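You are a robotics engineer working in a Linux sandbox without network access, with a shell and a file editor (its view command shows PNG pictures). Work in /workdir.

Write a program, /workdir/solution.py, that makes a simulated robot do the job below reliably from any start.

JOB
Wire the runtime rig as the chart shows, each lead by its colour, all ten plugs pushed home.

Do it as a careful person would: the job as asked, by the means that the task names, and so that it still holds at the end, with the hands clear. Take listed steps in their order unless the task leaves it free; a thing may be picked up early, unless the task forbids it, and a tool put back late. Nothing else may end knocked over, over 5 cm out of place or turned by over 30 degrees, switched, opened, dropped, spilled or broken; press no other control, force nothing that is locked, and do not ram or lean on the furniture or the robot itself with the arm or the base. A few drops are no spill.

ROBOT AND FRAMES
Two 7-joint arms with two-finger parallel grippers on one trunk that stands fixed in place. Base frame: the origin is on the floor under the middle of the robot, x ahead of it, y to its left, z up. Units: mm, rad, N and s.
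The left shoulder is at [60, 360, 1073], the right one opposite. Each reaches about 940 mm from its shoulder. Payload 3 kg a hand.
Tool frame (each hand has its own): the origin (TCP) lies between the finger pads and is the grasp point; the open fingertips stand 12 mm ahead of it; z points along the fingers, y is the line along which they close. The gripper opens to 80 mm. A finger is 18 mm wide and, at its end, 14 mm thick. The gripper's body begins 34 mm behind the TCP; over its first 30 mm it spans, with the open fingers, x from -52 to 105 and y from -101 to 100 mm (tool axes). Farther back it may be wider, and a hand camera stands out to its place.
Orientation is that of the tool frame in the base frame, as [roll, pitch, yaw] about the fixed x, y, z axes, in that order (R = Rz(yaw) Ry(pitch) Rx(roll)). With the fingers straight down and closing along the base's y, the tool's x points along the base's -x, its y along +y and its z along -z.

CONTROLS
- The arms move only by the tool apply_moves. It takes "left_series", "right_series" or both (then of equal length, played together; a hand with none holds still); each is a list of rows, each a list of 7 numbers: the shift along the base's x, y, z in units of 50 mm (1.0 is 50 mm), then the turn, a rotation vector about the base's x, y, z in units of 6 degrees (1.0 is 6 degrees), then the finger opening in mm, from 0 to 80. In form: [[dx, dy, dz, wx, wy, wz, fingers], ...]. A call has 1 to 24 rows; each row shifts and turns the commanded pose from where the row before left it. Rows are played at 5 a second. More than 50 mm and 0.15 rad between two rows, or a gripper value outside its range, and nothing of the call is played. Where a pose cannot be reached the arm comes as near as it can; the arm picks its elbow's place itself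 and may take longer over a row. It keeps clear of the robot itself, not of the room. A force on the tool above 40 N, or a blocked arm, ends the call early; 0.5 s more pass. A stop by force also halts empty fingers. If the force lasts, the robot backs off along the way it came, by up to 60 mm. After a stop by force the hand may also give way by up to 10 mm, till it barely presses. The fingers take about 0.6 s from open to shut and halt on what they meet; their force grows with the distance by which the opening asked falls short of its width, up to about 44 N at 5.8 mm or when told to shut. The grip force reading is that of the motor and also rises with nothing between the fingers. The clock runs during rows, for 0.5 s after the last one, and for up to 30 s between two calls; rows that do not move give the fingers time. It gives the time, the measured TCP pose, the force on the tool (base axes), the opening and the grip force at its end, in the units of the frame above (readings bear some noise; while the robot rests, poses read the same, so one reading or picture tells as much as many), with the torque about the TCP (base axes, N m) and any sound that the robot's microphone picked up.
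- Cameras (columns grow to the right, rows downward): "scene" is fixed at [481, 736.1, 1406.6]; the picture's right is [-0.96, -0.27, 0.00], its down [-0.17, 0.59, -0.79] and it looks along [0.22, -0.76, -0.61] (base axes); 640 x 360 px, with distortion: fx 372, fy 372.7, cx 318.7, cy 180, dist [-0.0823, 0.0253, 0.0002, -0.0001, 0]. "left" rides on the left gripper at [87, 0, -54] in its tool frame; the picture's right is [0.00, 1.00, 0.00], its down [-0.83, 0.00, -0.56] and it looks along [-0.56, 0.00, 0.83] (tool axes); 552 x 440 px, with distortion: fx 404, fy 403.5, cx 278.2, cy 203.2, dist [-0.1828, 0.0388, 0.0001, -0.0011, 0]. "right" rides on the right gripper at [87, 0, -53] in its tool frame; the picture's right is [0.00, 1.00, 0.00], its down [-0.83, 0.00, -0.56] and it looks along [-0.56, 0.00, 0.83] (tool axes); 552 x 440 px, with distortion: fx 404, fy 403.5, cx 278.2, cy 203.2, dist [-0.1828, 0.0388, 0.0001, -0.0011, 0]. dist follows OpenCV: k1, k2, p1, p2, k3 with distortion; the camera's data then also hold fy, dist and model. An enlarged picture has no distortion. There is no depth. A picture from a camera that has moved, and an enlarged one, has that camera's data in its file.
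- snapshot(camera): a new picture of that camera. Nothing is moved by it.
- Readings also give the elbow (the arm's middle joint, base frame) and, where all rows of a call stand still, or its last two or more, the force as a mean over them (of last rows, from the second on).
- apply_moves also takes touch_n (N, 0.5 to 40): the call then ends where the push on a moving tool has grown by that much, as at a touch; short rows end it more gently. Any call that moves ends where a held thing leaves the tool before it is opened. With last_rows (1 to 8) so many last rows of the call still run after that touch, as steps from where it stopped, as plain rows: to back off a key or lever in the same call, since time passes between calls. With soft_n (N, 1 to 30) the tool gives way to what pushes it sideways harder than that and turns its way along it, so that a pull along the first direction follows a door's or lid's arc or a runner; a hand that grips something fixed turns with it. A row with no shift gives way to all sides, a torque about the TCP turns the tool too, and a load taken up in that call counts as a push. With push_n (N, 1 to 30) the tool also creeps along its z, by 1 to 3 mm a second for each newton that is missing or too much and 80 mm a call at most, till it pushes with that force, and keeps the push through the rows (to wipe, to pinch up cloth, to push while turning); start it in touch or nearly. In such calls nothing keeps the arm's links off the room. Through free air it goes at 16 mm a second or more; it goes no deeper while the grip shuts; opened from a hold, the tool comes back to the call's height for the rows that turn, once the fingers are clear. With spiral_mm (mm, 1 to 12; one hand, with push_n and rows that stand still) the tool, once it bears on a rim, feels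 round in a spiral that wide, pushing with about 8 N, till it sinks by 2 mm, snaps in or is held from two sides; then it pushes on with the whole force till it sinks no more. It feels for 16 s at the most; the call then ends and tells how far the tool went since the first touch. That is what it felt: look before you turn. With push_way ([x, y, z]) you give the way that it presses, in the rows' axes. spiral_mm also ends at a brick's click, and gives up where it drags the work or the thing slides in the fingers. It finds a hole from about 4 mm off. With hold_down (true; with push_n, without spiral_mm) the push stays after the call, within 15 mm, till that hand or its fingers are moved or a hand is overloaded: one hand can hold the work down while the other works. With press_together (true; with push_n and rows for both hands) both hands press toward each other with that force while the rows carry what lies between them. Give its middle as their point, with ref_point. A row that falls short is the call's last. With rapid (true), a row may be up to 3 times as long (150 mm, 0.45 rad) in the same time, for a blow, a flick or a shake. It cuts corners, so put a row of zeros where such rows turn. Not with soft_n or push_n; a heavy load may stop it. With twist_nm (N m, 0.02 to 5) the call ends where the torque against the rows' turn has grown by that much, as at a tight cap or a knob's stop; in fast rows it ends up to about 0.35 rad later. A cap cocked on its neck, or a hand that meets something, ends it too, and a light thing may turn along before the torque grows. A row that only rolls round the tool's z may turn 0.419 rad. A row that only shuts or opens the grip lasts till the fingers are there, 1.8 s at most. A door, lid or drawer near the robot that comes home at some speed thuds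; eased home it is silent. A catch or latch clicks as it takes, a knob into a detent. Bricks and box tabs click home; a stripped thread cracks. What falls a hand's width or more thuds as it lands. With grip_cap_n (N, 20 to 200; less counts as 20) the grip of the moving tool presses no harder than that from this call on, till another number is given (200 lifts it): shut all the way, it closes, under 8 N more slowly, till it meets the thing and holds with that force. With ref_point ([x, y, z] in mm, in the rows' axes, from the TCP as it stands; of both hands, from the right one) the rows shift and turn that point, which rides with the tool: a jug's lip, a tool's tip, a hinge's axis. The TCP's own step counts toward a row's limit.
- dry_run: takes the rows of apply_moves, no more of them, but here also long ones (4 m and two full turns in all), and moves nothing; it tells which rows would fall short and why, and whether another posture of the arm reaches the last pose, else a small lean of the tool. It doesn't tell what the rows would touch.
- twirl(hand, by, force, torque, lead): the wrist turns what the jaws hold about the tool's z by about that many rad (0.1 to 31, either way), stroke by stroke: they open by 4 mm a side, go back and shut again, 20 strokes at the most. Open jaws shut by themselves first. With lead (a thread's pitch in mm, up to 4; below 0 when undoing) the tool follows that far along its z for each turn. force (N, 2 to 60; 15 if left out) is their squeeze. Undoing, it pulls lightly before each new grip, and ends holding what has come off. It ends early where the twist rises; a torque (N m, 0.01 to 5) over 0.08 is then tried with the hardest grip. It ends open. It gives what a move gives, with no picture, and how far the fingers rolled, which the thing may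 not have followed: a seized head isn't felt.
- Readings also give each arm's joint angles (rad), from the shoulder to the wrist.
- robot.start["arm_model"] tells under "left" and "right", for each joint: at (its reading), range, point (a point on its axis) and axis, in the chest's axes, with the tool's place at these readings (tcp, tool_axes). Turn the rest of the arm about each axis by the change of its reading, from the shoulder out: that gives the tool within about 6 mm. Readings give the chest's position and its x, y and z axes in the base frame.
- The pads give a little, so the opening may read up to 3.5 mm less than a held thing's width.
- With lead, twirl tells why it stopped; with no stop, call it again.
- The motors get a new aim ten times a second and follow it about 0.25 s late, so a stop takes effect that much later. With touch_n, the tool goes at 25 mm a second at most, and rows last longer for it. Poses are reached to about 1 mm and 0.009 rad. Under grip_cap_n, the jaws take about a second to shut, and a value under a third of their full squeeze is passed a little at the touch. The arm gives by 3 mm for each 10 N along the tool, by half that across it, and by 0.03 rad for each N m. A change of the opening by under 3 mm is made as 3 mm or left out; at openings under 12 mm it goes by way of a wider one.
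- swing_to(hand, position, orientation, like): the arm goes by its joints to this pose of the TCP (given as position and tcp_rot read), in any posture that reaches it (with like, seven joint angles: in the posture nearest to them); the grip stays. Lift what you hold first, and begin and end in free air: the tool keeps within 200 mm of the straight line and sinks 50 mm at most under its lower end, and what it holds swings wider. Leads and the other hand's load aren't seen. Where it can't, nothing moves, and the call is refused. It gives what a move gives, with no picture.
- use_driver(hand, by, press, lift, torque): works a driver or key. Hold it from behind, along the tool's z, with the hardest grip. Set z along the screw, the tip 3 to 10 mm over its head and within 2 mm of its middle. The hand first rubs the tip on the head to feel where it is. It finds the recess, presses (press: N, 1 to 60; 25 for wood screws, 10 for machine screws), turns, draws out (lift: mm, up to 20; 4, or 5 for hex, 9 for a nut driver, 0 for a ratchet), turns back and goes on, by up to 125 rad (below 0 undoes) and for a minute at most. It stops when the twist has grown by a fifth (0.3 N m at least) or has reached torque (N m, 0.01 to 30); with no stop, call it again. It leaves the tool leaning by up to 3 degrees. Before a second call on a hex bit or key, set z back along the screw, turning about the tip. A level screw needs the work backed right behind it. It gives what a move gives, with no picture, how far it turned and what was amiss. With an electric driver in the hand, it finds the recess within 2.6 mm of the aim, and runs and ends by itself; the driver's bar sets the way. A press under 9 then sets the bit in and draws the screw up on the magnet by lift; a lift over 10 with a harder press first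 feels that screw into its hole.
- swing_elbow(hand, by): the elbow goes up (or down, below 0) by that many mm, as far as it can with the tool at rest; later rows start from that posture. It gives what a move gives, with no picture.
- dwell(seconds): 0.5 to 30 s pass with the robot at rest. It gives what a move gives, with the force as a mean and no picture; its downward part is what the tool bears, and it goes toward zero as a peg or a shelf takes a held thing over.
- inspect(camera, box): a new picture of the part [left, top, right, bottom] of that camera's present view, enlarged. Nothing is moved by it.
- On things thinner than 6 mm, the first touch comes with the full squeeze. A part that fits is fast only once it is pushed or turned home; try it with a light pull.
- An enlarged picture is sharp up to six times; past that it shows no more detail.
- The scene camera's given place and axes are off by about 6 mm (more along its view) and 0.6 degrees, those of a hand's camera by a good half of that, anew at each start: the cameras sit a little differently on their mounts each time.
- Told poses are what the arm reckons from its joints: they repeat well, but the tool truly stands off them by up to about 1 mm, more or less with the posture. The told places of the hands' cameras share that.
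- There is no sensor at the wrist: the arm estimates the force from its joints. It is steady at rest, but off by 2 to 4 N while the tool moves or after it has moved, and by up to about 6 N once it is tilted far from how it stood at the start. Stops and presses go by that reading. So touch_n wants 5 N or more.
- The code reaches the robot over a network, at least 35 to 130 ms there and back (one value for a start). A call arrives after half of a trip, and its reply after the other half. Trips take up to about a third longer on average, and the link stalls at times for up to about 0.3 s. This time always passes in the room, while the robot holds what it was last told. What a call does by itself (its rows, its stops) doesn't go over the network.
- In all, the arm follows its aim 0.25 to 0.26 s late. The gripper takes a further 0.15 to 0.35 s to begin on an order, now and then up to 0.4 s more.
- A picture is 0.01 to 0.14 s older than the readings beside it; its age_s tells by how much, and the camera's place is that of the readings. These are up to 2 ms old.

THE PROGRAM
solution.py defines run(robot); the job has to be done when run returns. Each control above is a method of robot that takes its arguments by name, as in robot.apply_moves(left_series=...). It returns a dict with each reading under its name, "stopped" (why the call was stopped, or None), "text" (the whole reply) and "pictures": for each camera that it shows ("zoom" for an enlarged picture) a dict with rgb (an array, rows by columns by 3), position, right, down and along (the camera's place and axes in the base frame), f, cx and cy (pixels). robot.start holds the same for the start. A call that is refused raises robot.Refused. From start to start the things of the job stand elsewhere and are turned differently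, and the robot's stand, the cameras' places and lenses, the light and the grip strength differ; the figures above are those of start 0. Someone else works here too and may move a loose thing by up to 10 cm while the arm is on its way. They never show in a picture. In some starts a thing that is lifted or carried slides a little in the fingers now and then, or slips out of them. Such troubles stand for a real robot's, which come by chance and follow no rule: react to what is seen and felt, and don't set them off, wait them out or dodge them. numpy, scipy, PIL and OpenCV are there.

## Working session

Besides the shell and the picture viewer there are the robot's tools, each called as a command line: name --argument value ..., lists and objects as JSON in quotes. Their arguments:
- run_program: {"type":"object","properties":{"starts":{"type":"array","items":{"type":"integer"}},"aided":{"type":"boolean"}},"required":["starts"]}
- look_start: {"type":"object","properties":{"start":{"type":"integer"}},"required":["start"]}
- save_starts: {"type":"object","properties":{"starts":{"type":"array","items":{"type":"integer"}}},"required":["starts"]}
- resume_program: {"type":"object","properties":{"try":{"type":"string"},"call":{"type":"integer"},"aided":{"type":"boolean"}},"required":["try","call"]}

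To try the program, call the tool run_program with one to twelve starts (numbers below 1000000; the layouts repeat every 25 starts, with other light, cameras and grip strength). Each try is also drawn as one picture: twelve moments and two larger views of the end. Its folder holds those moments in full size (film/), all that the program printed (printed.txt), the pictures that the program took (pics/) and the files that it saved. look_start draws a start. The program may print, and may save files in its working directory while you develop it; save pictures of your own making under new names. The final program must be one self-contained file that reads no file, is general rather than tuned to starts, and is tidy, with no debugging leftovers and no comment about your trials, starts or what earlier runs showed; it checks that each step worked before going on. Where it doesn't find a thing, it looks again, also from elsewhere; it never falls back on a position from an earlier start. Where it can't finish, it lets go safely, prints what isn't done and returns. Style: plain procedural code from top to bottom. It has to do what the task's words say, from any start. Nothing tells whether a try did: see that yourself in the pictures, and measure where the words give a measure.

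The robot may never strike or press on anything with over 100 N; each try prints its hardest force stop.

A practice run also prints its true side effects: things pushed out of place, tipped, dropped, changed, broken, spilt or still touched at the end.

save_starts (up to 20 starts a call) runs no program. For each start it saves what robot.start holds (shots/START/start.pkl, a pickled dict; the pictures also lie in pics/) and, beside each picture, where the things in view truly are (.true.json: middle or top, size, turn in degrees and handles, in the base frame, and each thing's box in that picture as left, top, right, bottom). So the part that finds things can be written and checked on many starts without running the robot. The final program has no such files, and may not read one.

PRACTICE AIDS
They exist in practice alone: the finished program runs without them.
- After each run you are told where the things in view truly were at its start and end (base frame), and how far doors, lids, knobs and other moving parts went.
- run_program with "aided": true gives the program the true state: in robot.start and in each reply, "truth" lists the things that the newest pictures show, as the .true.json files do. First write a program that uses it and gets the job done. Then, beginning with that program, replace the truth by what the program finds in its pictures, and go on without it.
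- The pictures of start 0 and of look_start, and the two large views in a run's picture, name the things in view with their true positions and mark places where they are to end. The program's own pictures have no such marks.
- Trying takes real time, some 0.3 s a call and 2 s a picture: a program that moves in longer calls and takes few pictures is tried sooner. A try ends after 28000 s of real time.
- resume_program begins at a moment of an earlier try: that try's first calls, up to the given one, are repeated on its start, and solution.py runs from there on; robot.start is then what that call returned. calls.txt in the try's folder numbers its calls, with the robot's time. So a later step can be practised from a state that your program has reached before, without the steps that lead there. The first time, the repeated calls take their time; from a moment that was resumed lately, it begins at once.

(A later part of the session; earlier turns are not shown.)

View /workdir/tmp/m0.png

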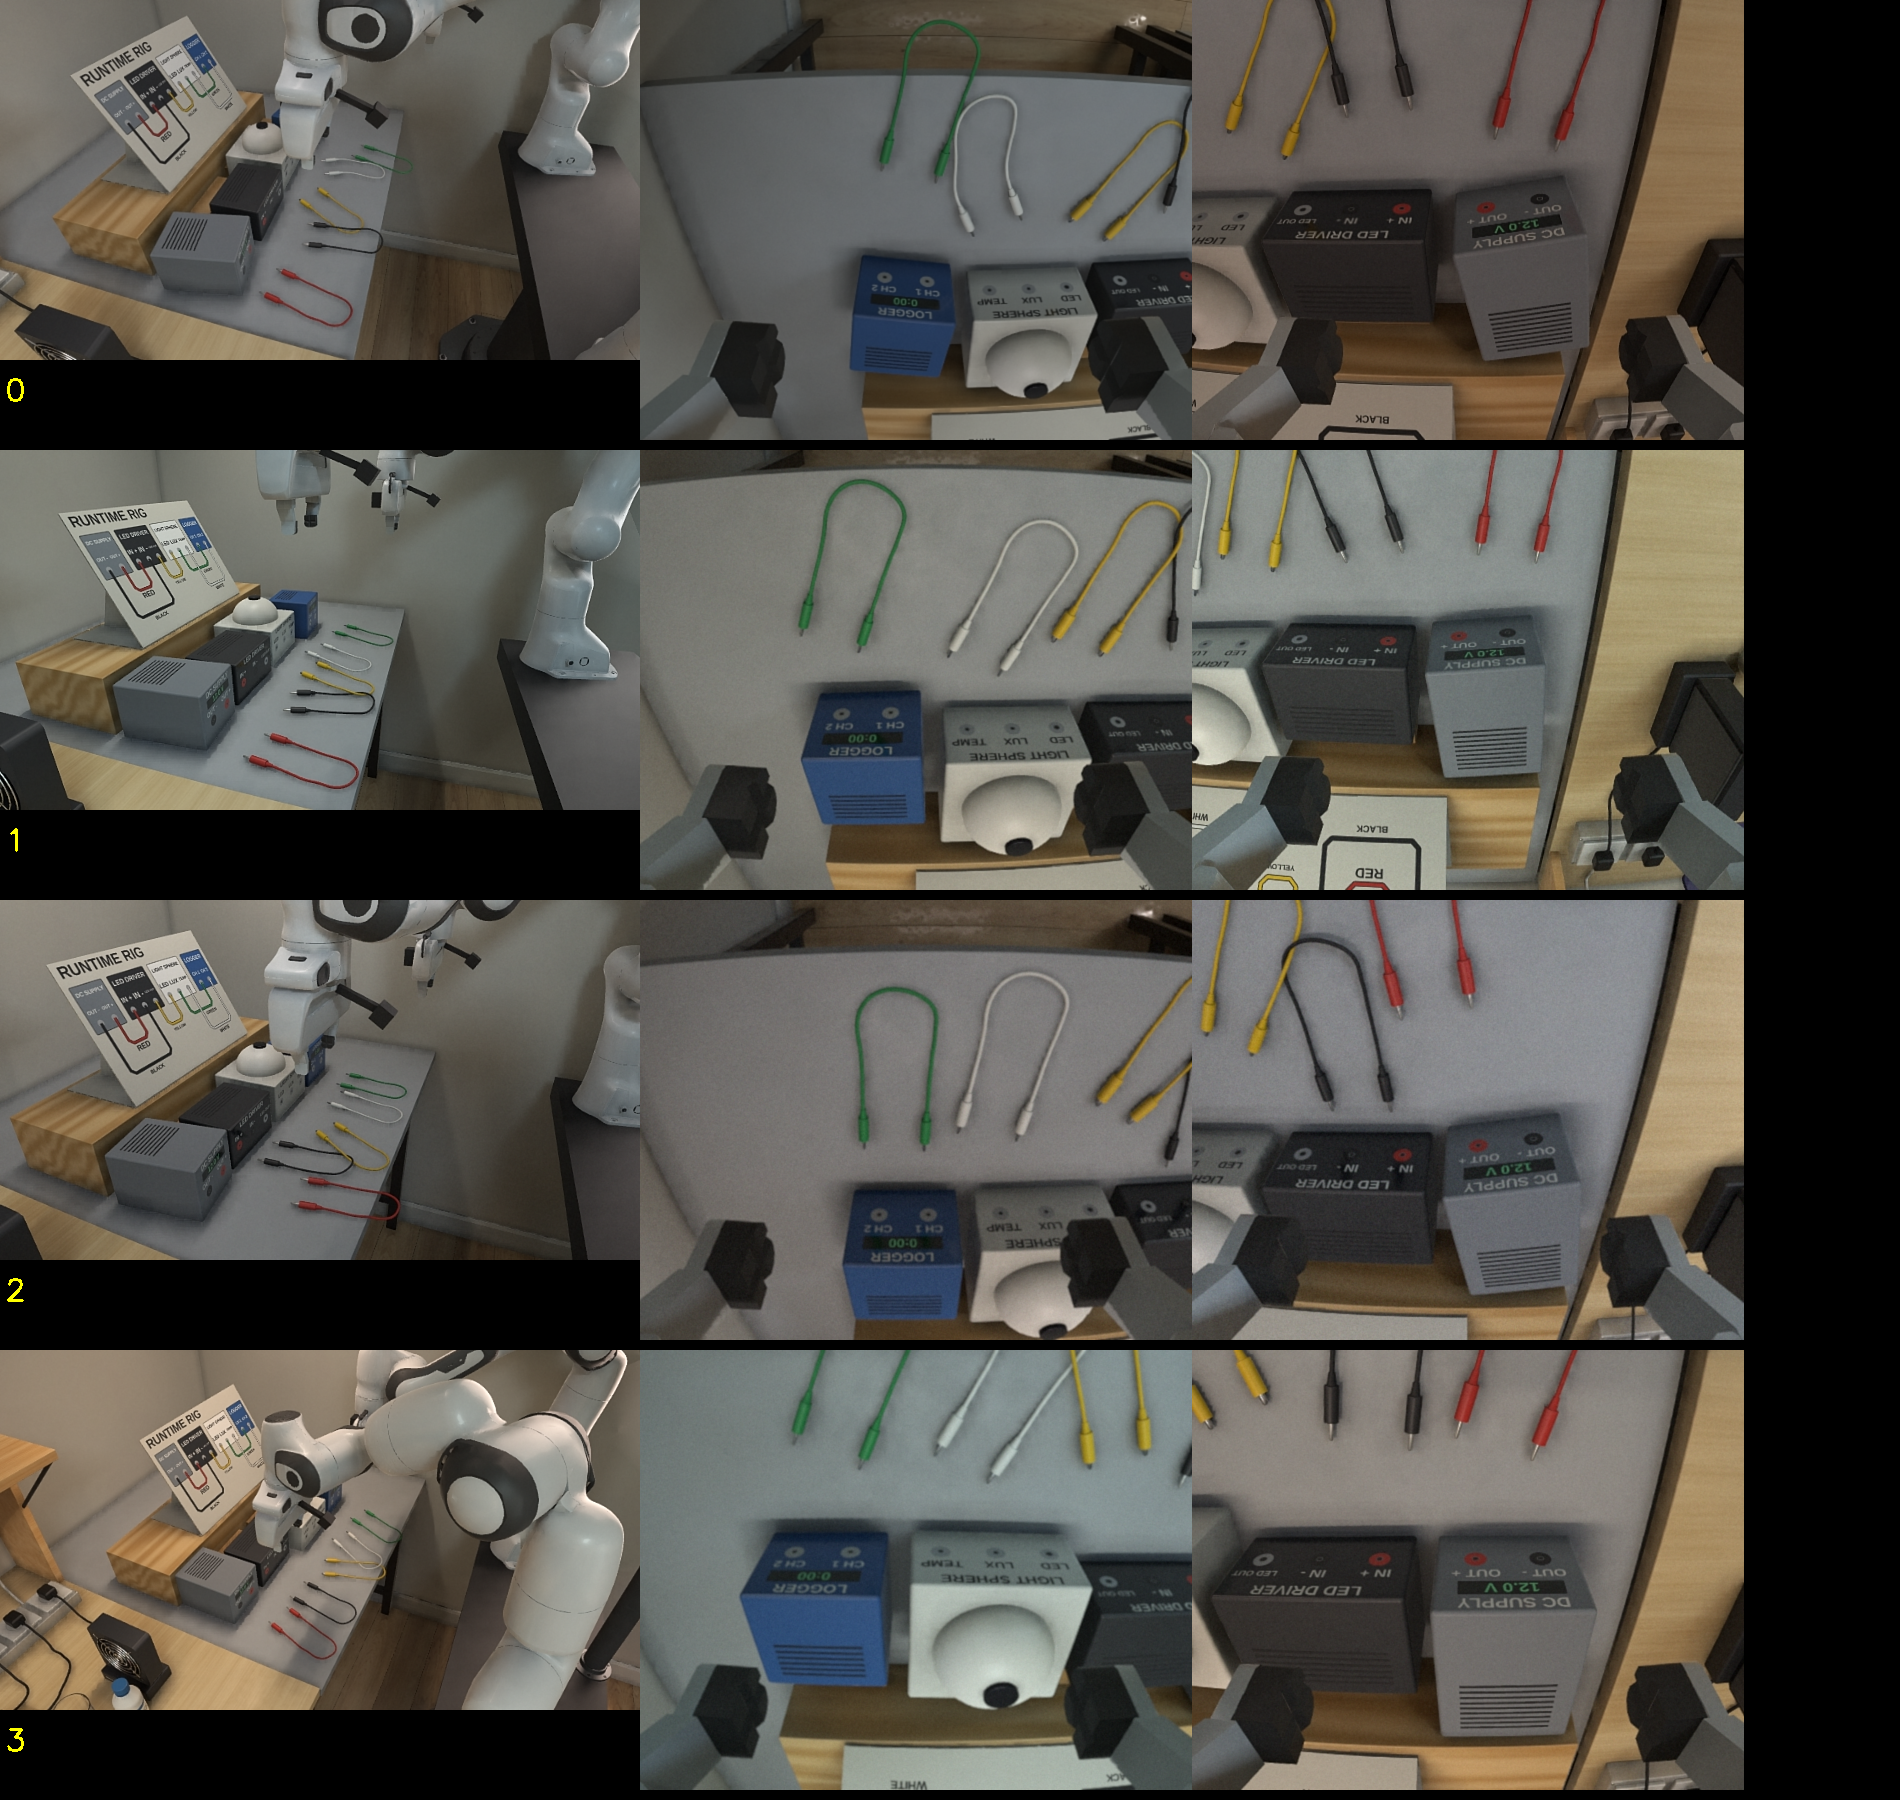

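View /workdir/tmp/m1.png

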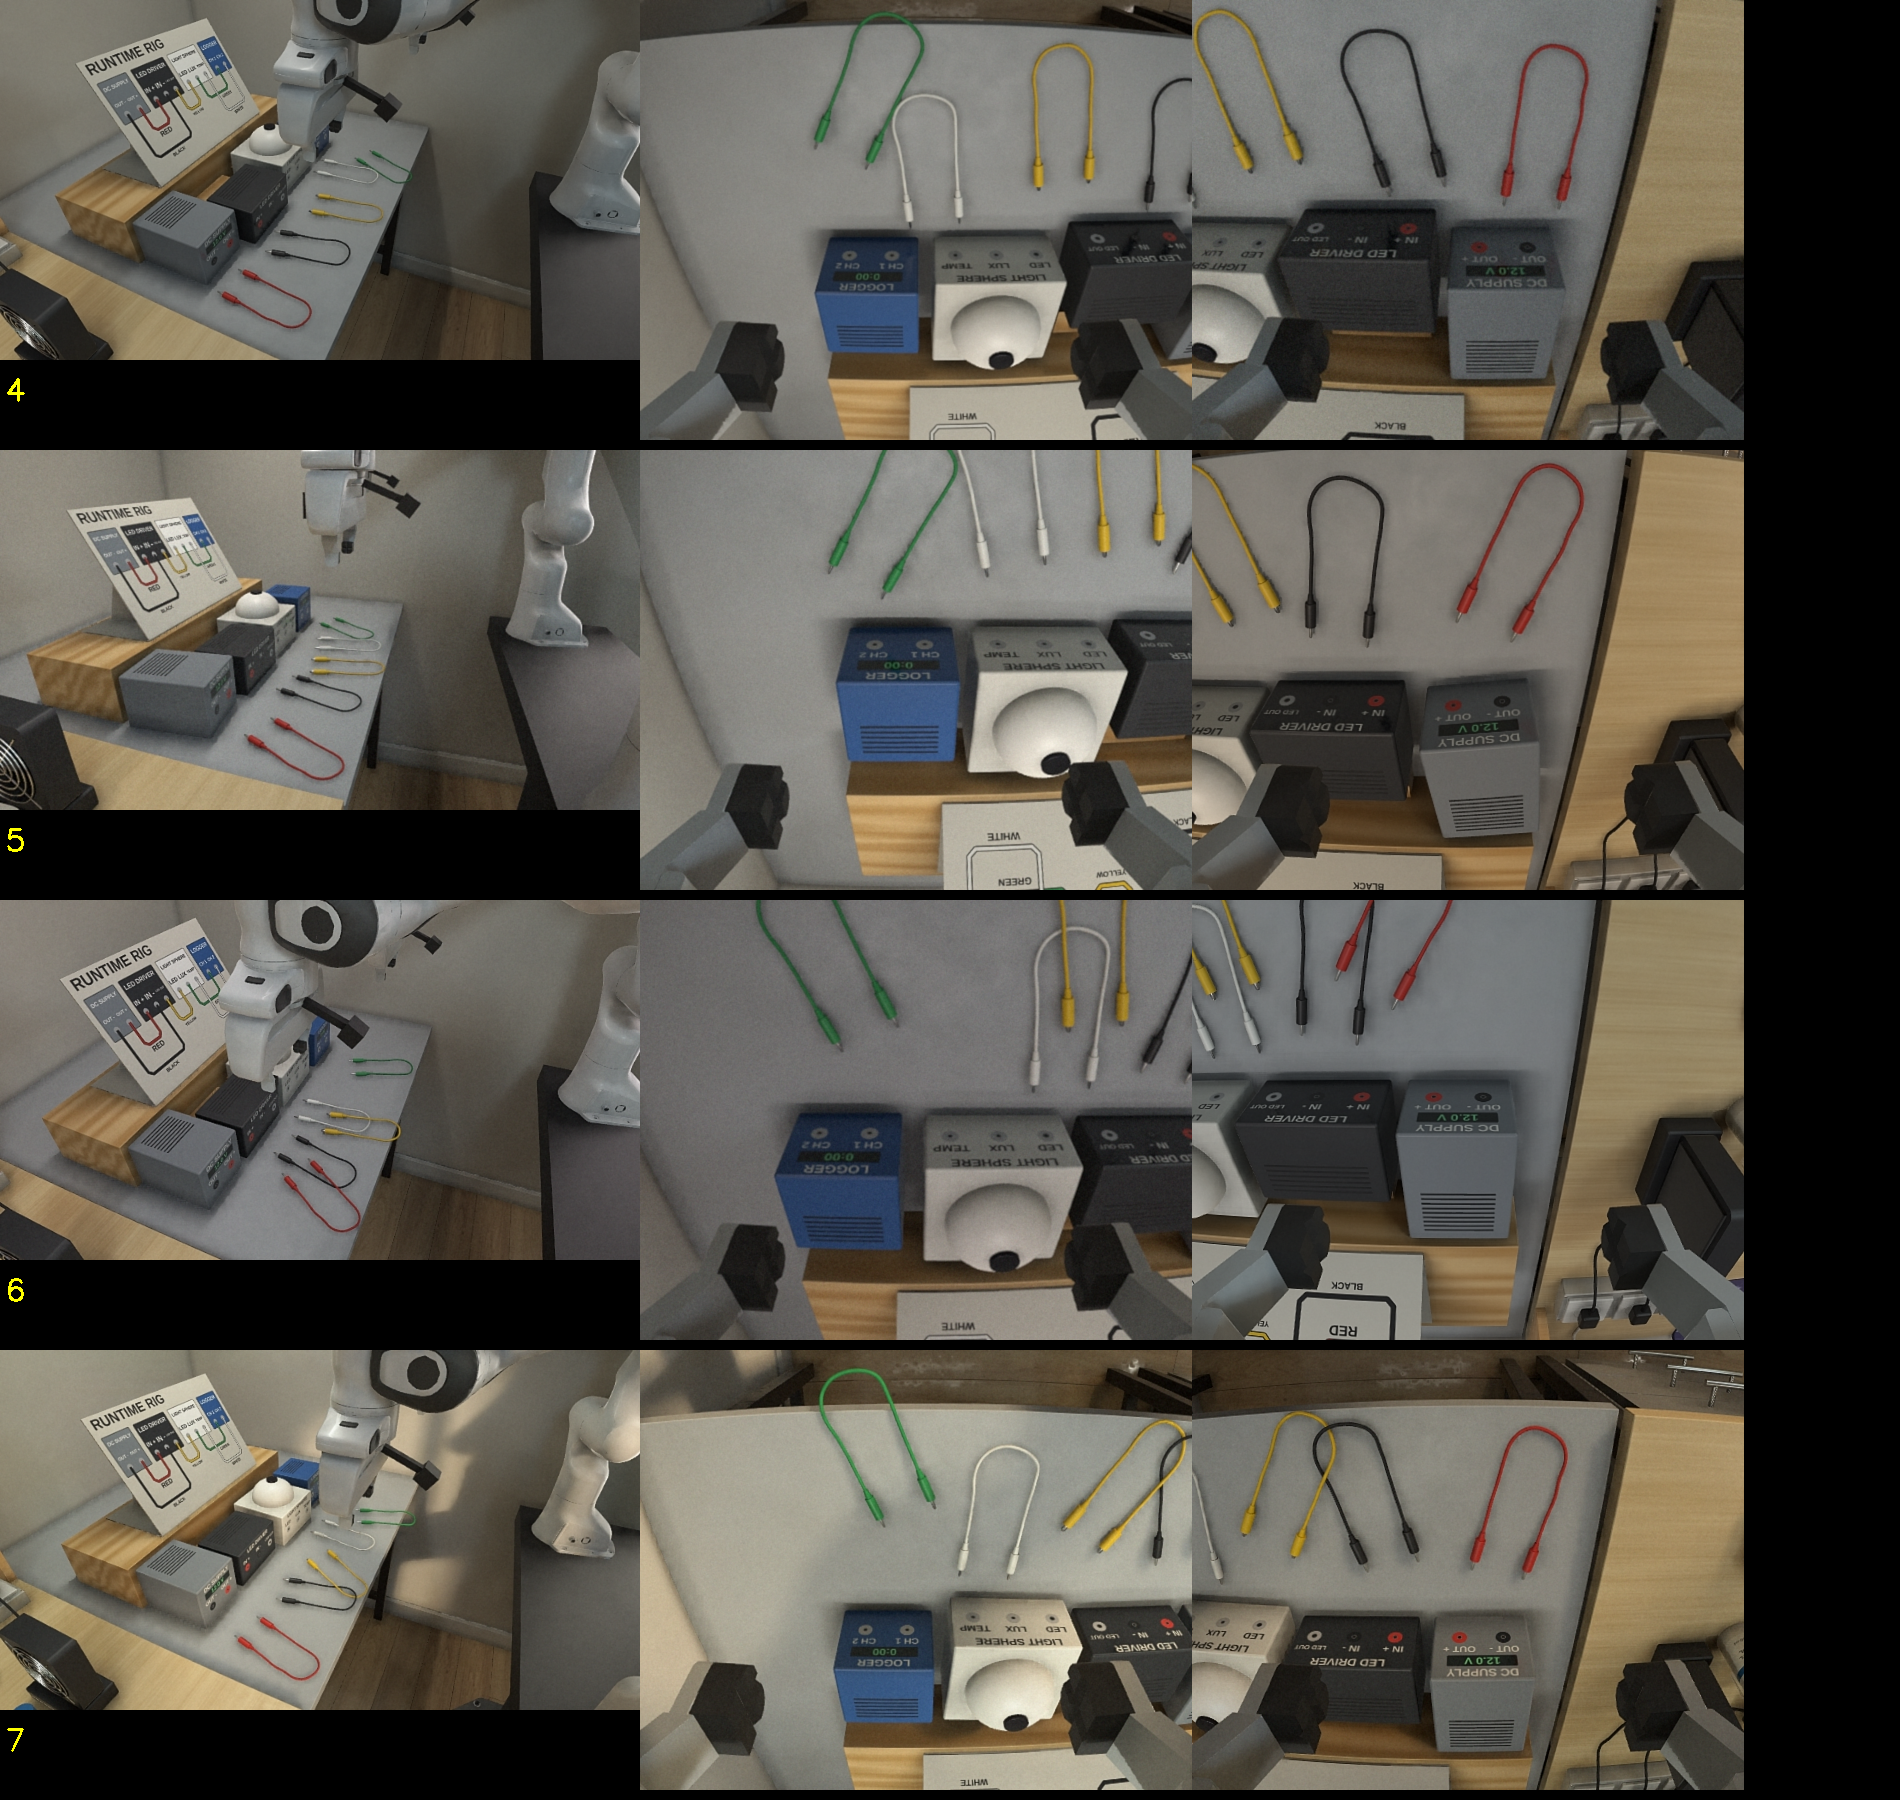

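View /workdir/tmp/m2.png

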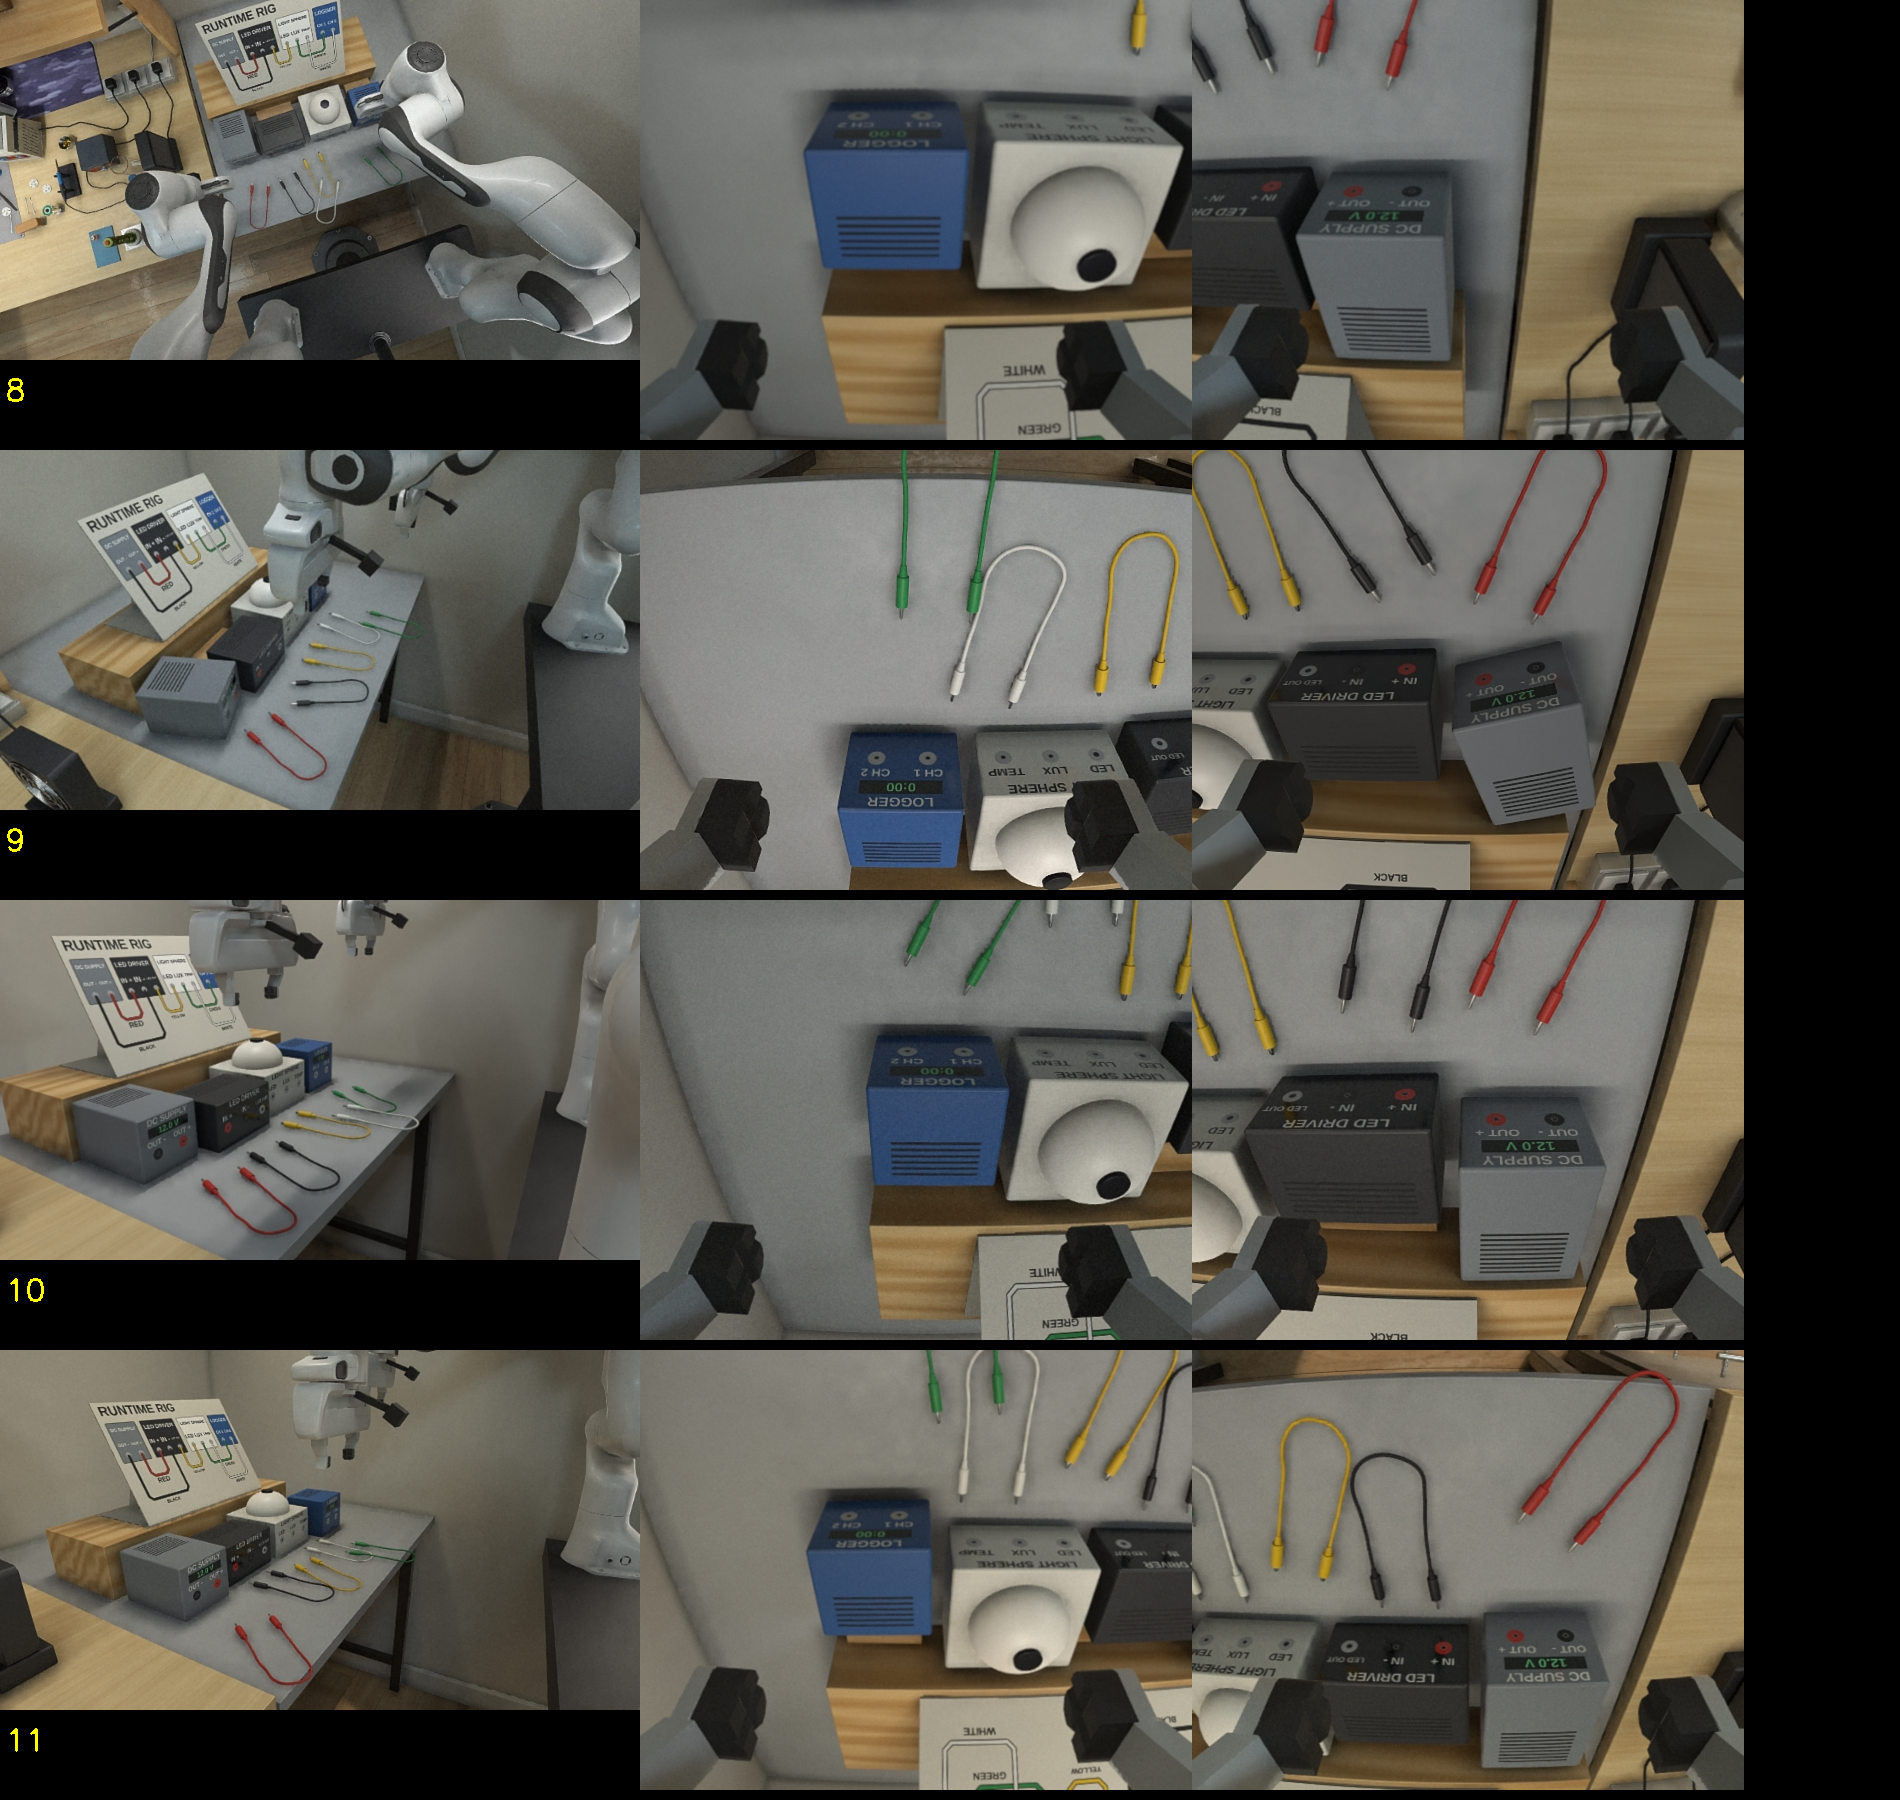

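```bash
cd /workdir; cat > st.py <<'E'
import pickle,sys,json,numpy as np,cv2
def load(s): return pickle.load(open(f'shots/{s}/start.pkl','rb'))
ims=[]
for s in range(28):
    d=load(s)
    T={}
    for c in ['scene','left','right']:
        for t in json.load(open(f'shots/{s}/pics/000_{c}.true.json'))['things']:
            T[(t['name'],tuple(t['centre']))]=t
    o=[]
    for (n,c),t in sorted(T.items()):
        if 'lead' in n: continue
        o.append(f"{n[0]}{n.split()[1][0]}({c[0]:.0f},{c[1]:.0f},{c[2]:.0f},{(t['yaw']+90):.0f})")
    print(s,' '.join(o))
    im=d['pictures']['scene']['rgb']
    if s==8: cr=im[0:180,170:390]
    else: cr=im[20:200,45:265]
    ims.append(cv2.resize(cr,None,fx=1.7,fy=1.7,interpolation=cv2.INTER_CUBIC))
cv2.imwrite('tmp/charts.png',np.vstack([np.hstack(ims[i*5:i*5+5]) for i in range(5)])[:,:,::-1])
E
python3 st.py
```

```text
0 bs(850,304,795,11) bp(651,181,746,9) bp(658,117,746,5) gp(597,-253,746,-15) gp(614,-189,746,-15) rp(684,274,746,-12) rp(697,339,746,-12) wp(672,-93,746,23) wp(698,-154,746,23) yp(678,-5,746,-32) yp(711,52,746,-30)
1 bp(616,37,746,14) bp(627,-30,746,16) gp(608,-448,746,-20) gp(630,-386,746,-20) rp(619,132,746,-8) rp(628,197,746,-8) rl(774,-385,795,2) wp(638,-284,746,-24) wp(665,-224,746,-24) yp(619,-168,746,-23) yp(638,-107,746,-22)
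2 bs(857,291,795,8) bp(731,90,746,7) bp(732,156,746,4) gp(695,-273,746,-3) gp(699,-207,746,-3) rp(618,240,746,9) rp(628,175,746,9) wp(675,-168,746,-10) wp(686,-103,746,-10) yp(644,-16,746,-25) yp(670,32,747,-34)
3 bs(775,183,795,0) bp(567,40,746,-9) bp(578,105,746,-9) gp(532,-346,746,-23) gp(558,-286,746,-24) rp(568,147,746,-17) rp(588,210,746,-17) wp(545,-211,746,-29) wp(573,-159,746,-30) yp(538,-23,746,19) yp(555,-78,747,18)
4 bp(703,109,746,12) bp(716,45,746,12) db(824,21,788,1) gp(629,-383,746,-25) gp(657,-323,746,-25) rp(727,186,746,-4) rp(733,252,746,-4) wp(738,-217,746,6) wp(744,-283,746,6) yp(676,-54,746,10) yp(688,-119,746,10)
5 bp(636,99,746,-12) bp(649,163,746,-12) gp(645,-298,746,-29) gp(678,-240,746,-29) rp(619,272,746,-23) rp(644,333,746,-23) rl(800,-232,795,0) wp(632,-76,746,14) wp(648,-140,746,14) yp(606,56,746,15) yp(622,-8,746,15)
6 bp(701,56,746,-12) bp(714,121,746,-12) gp(653,-238,746,25) gp(680,-298,746,25) rp(640,116,747,-30) rp(674,175,746,-30) rl(846,-287,795,0) wp(723,-12,746,5) wp(729,-78,746,6) yp(647,5,746,12) yp(655,-53,746,12)
7 bp(669,200,746,13) bp(684,135,746,14) gp(602,-178,746,22) gp(627,-240,746,22) rp(681,277,746,-13) rp(697,341,746,-13) wp(700,-132,746,-6) wp(707,-66,746,-6) yp(635,3,746,-31) yp(669,60,746,-30)
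8 bp(558,178,746,14) bp(574,114,746,14) gp(543,-179,746,26) gp(572,-239,746,26) rp(554,238,746,-21) rp(578,300,746,-21) rl(750,-232,795,0) wp(482,-33,746,-25) wp(510,27,746,-26) yp(604,61,746,8) yp(613,-4,746,8)
9 bs(860,302,795,16) bp(658,188,746,27) bp(688,130,746,27) gp(610,-229,746,-4) gp(614,-164,746,-4) rp(689,251,746,-21) rp(713,312,746,-21) wp(713,-174,746,-10) wp(724,-109,746,-10) yp(698,48,746,8) yp(708,-17,746,8)
10 bp(569,122,746,-17) bp(589,185,746,-17) db(723,118,788,1) gp(591,-251,746,-26) gp(620,-192,746,-26) rp(568,239,746,-22) rp(593,301,746,-22) wp(540,-61,746,5) wp(546,-126,746,3) yp(613,32,746,5) yp(618,-33,746,5)
11 bp(734,99,746,3) bp(735,162,746,6) gp(625,-104,746,9) gp(636,-169,746,9) rp(626,263,746,-31) rp(660,320,746,-31) rl(816,-233,795,1) wp(730,-135,746,-1) wp(732,-69,746,-1) yp(687,-9,746,-19) yp(700,45,746,-21)
12 bp(618,73,746,36) bp(654,34,747,34) gp(588,-354,746,-32) gp(624,-298,746,-32) rp(635,256,746,27) rp(665,197,746,27) rl(800,-332,795,0) wp(615,-207,746,-5) wp(621,-141,746,-5) yp(629,-91,746,-22) yp(658,-32,746,-19)
13 bp(671,67,746,-1) bp(672,133,746,-1) gp(635,-219,746,12) gp(649,-283,746,12) rp(589,248,746,16) rp(608,184,746,16) rl(800,-282,795,0) wp(530,-86,746,-22) wp(554,-24,746,-22) yp(645,-37,746,-10) yp(657,28,746,-10)
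14 bs(846,292,795,3) bp(707,211,746,9) bp(717,146,746,9) gp(683,-298,746,-26) gp(709,-236,746,-25) rp(681,351,746,25) rp(708,291,746,25) wp(696,-106,746,39) wp(736,-157,746,39) yp(646,53,746,30) yp(679,-4,746,30)
15 bp(698,0,746,-7) bp(707,65,746,-7) gp(661,-392,746,-9) gp(671,-327,746,-9) rp(698,197,746,15) rp(716,133,746,15) rl(850,-382,795,0) wp(607,-195,746,-16) wp(625,-132,746,-16) yp(696,-95,746,11) yp(708,-159,746,11)
16 bp(679,126,746,-3) bp(682,192,746,-3) gp(650,-233,746,-2) gp(652,-167,746,-2) rp(690,282,746,-13) rp(705,347,746,-13) rl(828,-235,795,-5) wp(726,-71,746,-14) wp(743,-7,746,-16) yp(651,-17,747,-9) yp(666,49,746,-8)
17 bs(812,136,795,1) bp(651,3,746,-5) bp(657,69,746,-5) gp(572,-371,746,29) gp(604,-429,746,29) rp(668,159,746,-2) rp(670,225,746,-2) wp(642,-229,746,-36) wp(682,-177,746,-36) yp(657,-55,746,6) yp(662,-119,747,1)
18 bp(666,63,746,14) bp(682,-1,746,14) gp(709,-432,746,0) gp(709,-366,746,0) rp(645,184,746,16) rp(663,121,746,16) wp(670,-237,746,18) wp(691,-300,746,18) yp(651,-71,746,24) yp(677,-132,746,24)
19 bp(633,101,746,-4) bp(637,166,746,-4) gp(499,-311,746,-14) gp(516,-247,746,-15) rp(522,180,746,14) rp(538,116,746,14) rl(715,-281,795,-1) wp(540,-153,746,-26) wp(569,-93,746,-26) yp(580,-31,746,-26) yp(609,28,746,-26)
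20 bp(601,43,746,-35) bp(639,97,746,-33) gp(627,-350,746,-2) gp(630,-284,746,-2) rp(624,253,746,9) rp(634,189,746,10) rl(800,-332,795,0) wp(667,-147,746,2) wp(669,-213,746,2) yp(635,-115,746,-6) yp(643,-50,746,-6)
21 bp(610,145,746,-18) bp(631,208,746,-18) gp(590,-208,746,34) gp(627,-263,746,34) rp(643,292,746,-15) rp(660,355,746,-15) rl(768,-233,795,0) wp(687,-63,746,1) wp(688,-129,746,1) yp(609,41,746,17) yp(629,-23,746,17)
22 bp(697,24,746,-17) bp(716,88,746,-17) gp(658,-370,746,-9) gp(668,-305,746,-9) rp(703,158,746,-14) rp(719,222,746,-14) rl(845,-335,795,4) wp(639,-137,746,24) wp(665,-198,746,24) yp(734,-56,746,8) yp(743,-122,746,8)
23 bp(670,154,746,-17) bp(690,217,746,-17) gp(628,-96,746,7) gp(636,-162,746,7) rp(709,382,746,14) rp(725,318,746,14) rl(823,-240,795,-6) wp(715,-141,746,-25) wp(743,-82,746,-25) yp(660,69,746,7) yp(668,3,746,7)
24 bp(613,89,746,-29) bp(645,147,746,-29) gp(565,-229,746,-14) gp(581,-165,746,-14) rp(680,195,746,-6) rp(687,261,746,-6) rl(782,-284,795,-1) wp(653,-179,746,-15) wp(670,-115,746,-15) yp(592,29,746,18) yp(612,-34,746,18)
25 bp(651,181,746,9) bp(658,117,746,5) gp(597,-253,746,-15) gp(614,-190,746,-15) rp(684,274,746,-12) rp(697,339,746,-12) rl(825,-241,795,-8) wp(672,-93,746,23) wp(698,-154,746,23) yp(678,-5,746,-32) yp(711,52,746,-30)
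26 bs(814,140,795,4) bp(616,37,746,14) bp(627,-30,746,16) gp(608,-448,746,-20) gp(630,-386,746,-20) rp(619,132,746,-8) rp(628,197,746,-8) wp(638,-284,746,-24) wp(665,-224,746,-24) yp(619,-168,746,-23) yp(638,-107,746,-22)
27 bp(731,90,746,7) bp(732,156,746,4) gp(695,-273,746,-3) gp(699,-207,746,-3) rp(618,240,746,9) rp(628,175,746,9) rl(850,-232,795,0) wp(675,-168,746,-10) wp(686,-103,746,-10) yp(644,-16,746,-25) yp(670,32,747,-34)
```

View /workdir/tmp/charts.png

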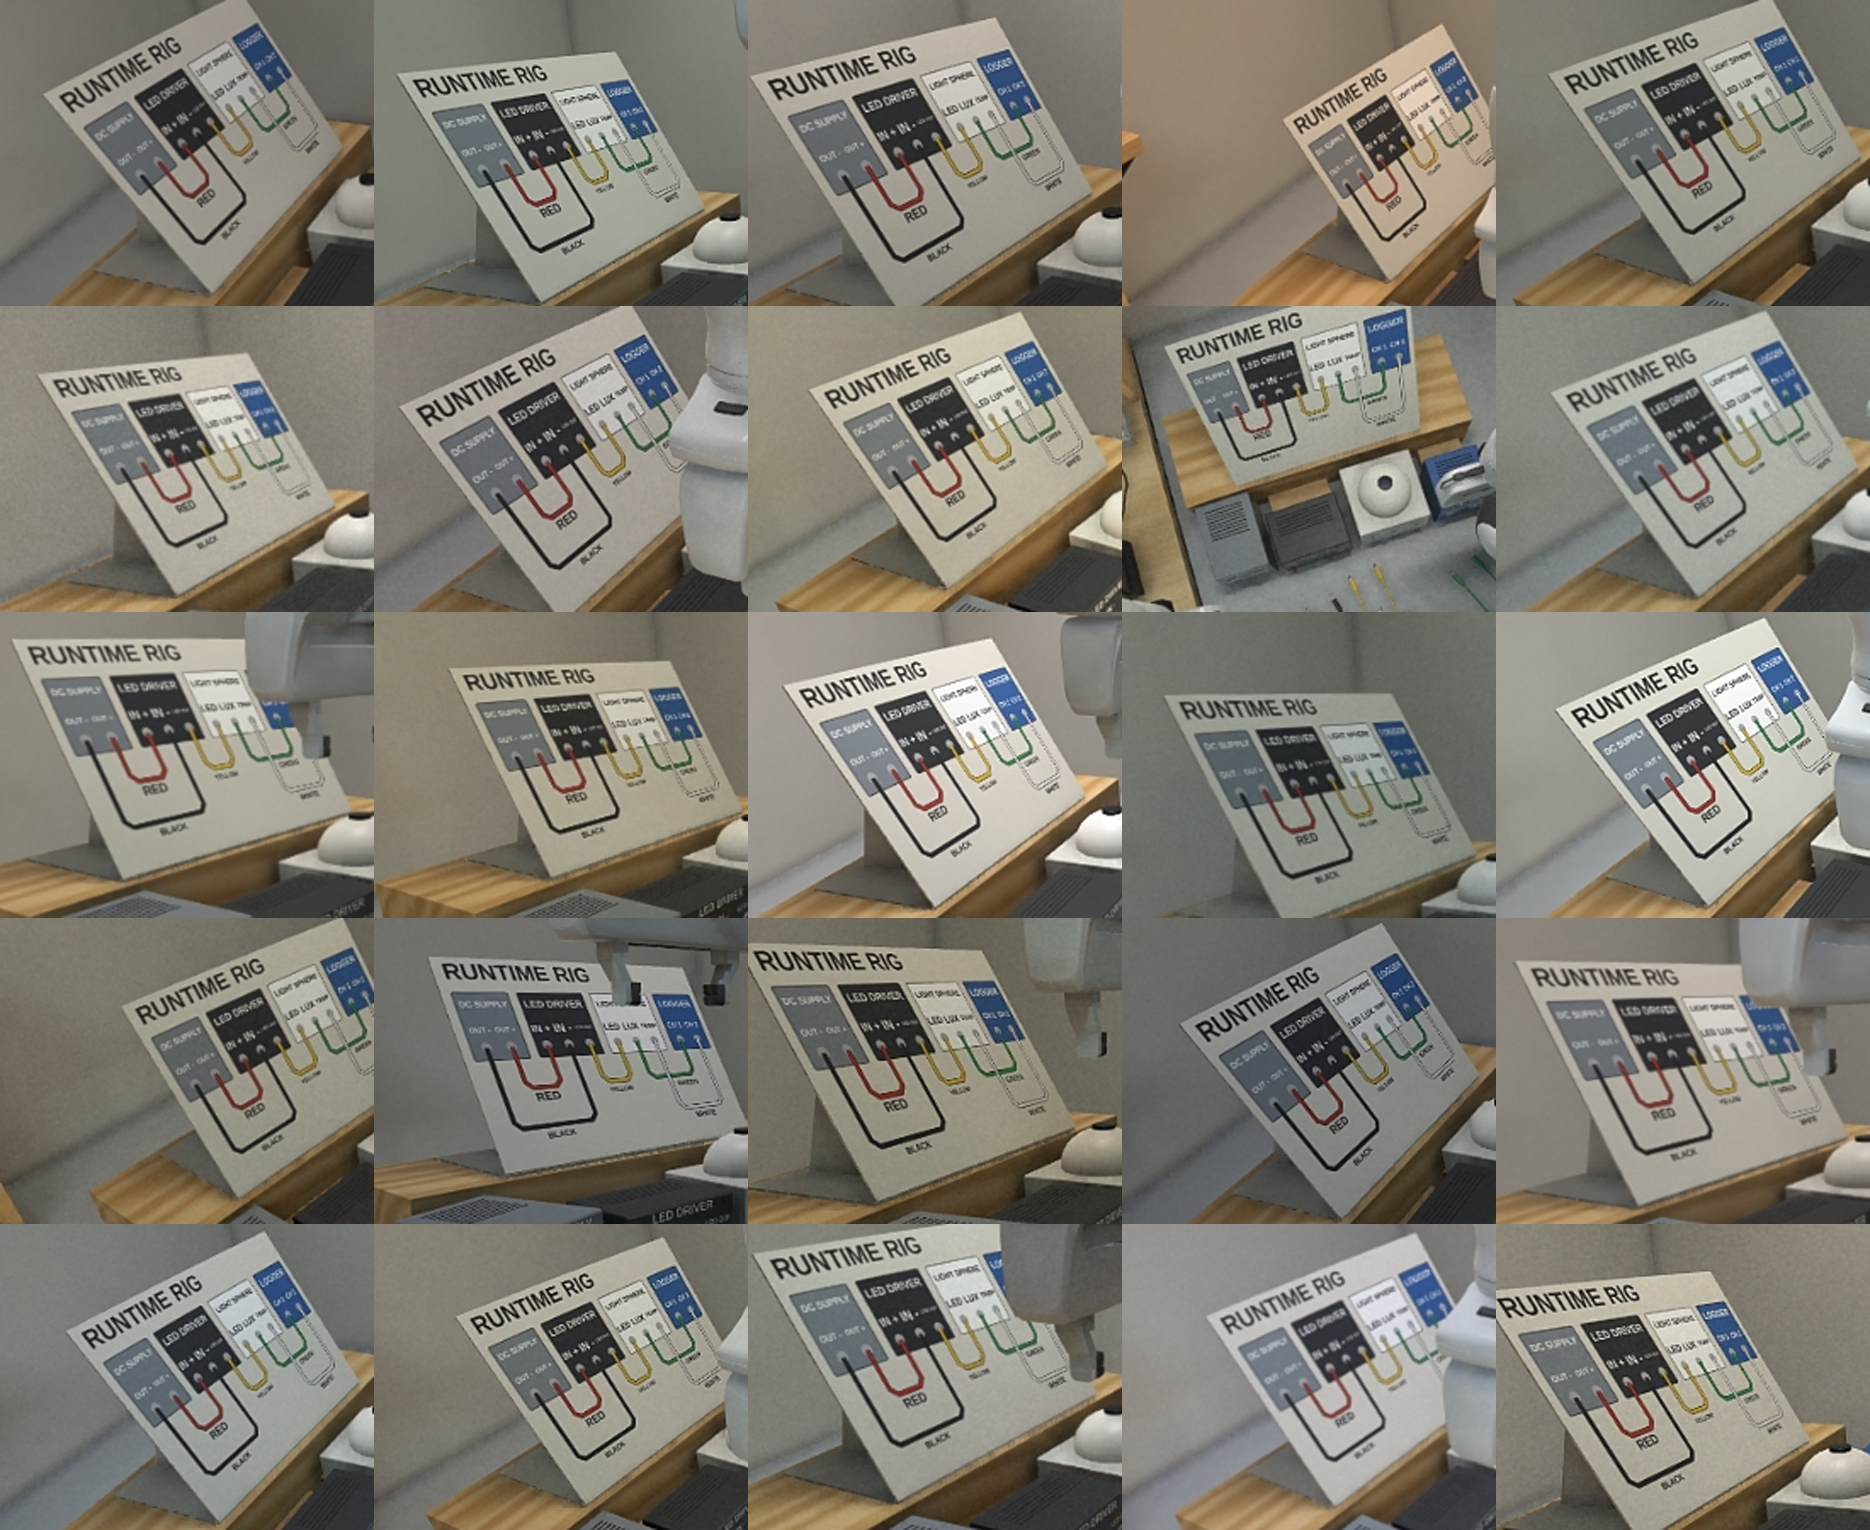

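```bash
cd /workdir
cat > lib0.py <<'E'
import numpy as np, pickle, time
from scipy.spatial.transform import Rotation as Rot
def pose(r,h):
    return np.array(r[h+'_position'],float), Rot.from_euler('xyz',r[h+'_tcp_rot']).as_matrix()
def ori(yaw,tilt,flip):
    # tilt: fingers lean forward (deg); flip: camera on far side
    R=np.array([[-1,0,0],[0,1,0],[0,0,-1.]])
    if flip: R=R@Rot.from_euler('z',np.pi).as_matrix()
    return Rot.from_euler('z',yaw,degrees=True).as_matrix()@Rot.from_euler('y',-tilt,degrees=True).as_matrix()@R
def rows_to(p0,R0,p1,R1,g,step=40,astep=0.12):
    d=np.array(p1,float)-p0; w=Rot.from_matrix(R1@R0.T).as_rotvec()
    n=int(max(1,np.ceil(np.linalg.norm(d)/step),np.ceil(np.linalg.norm(w)/astep)))
    return [list(d/n/50)+list(np.degrees(w)/n/6)+[g]]*n
class S: pass
def go(robot,h,p,R,g=80,**k):
    p0,R0=pose(S.r,h)
    rows=rows_to(p0,R0,p,R,g,**{a:k.pop(a) for a in ('step','astep') if a in k})
    while rows:
        t=time.time()
        S.r=robot.apply_moves(**{h+'_series':rows[:24]},**k); rows=rows[24:]
        if S.r['stopped']: print('STOP',S.r['stopped']); break
    p0,R0=pose(S.r,h)
    print(h,'t',S.r['time'],'err',np.round(p0-p,1),np.round(Rot.from_matrix(R@R0.T).as_rotvec(),3),'q',S.r[h+'_joint angles'],'F',S.r[h+'_force'],list(S.r['pictures']))
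    return S.r
E
cat lib0.py > solution.py; cat >> solution.py <<'E'
def run(robot):
    S.r=robot.start
    print([a for a in dir(robot) if not a.startswith('_')])
    out={}
    r=go(robot,'left',[600,250,950],ori(0,35,0)); print(r['text'])
    r=go(robot,'left',[640,280,860],ori(0,35,0))
    out['a']=robot.snapshot(camera='left'); print(out['a']['text'])
    out['az']=robot.inspect(camera='left',box=[180,120,380,280]); print(out['az']['text']); print({k:(v if k!='rgb' else v.shape) for k,v in out['az']['pictures']['zoom'].items()})
    r=go(robot,'left',[640,120,860],ori(0,35,0))
    out['b']=robot.snapshot(camera='left')
    r=go(robot,'left',[640,-50,860],ori(0,35,0))
    out['c']=robot.snapshot(camera='left')
    r=go(robot,'left',[600,250,950],ori(0,0,0))
    r=go(robot,'right',[640,-230,860],ori(0,35,0))
    out['d']=robot.snapshot(camera='right')
    r=go(robot,'right',[600,-230,950],ori(0,0,0))
    for h,y in (('left',250),('right',-230)):
        for yaw in ((90,) if h=='left' else (-90,)):
            go(robot,h,[600,y,950],ori(yaw,0,0))
        go(robot,h,[600,y,950],ori(0,0,1))
        go(robot,h,[600,y,900],ori(0,45,1))
    go(robot,'left',[680,290,800],ori(0,45,1),30)
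    out['e']=robot.snapshot(camera='left')
    out['s']=robot.snapshot(camera='scene')
    out['sz']=robot.inspect(camera='scene',box=[200,130,440,330])
    pickle.dump(out,open('ex1.pkl','wb'))
E
```

```text
(no output)
```

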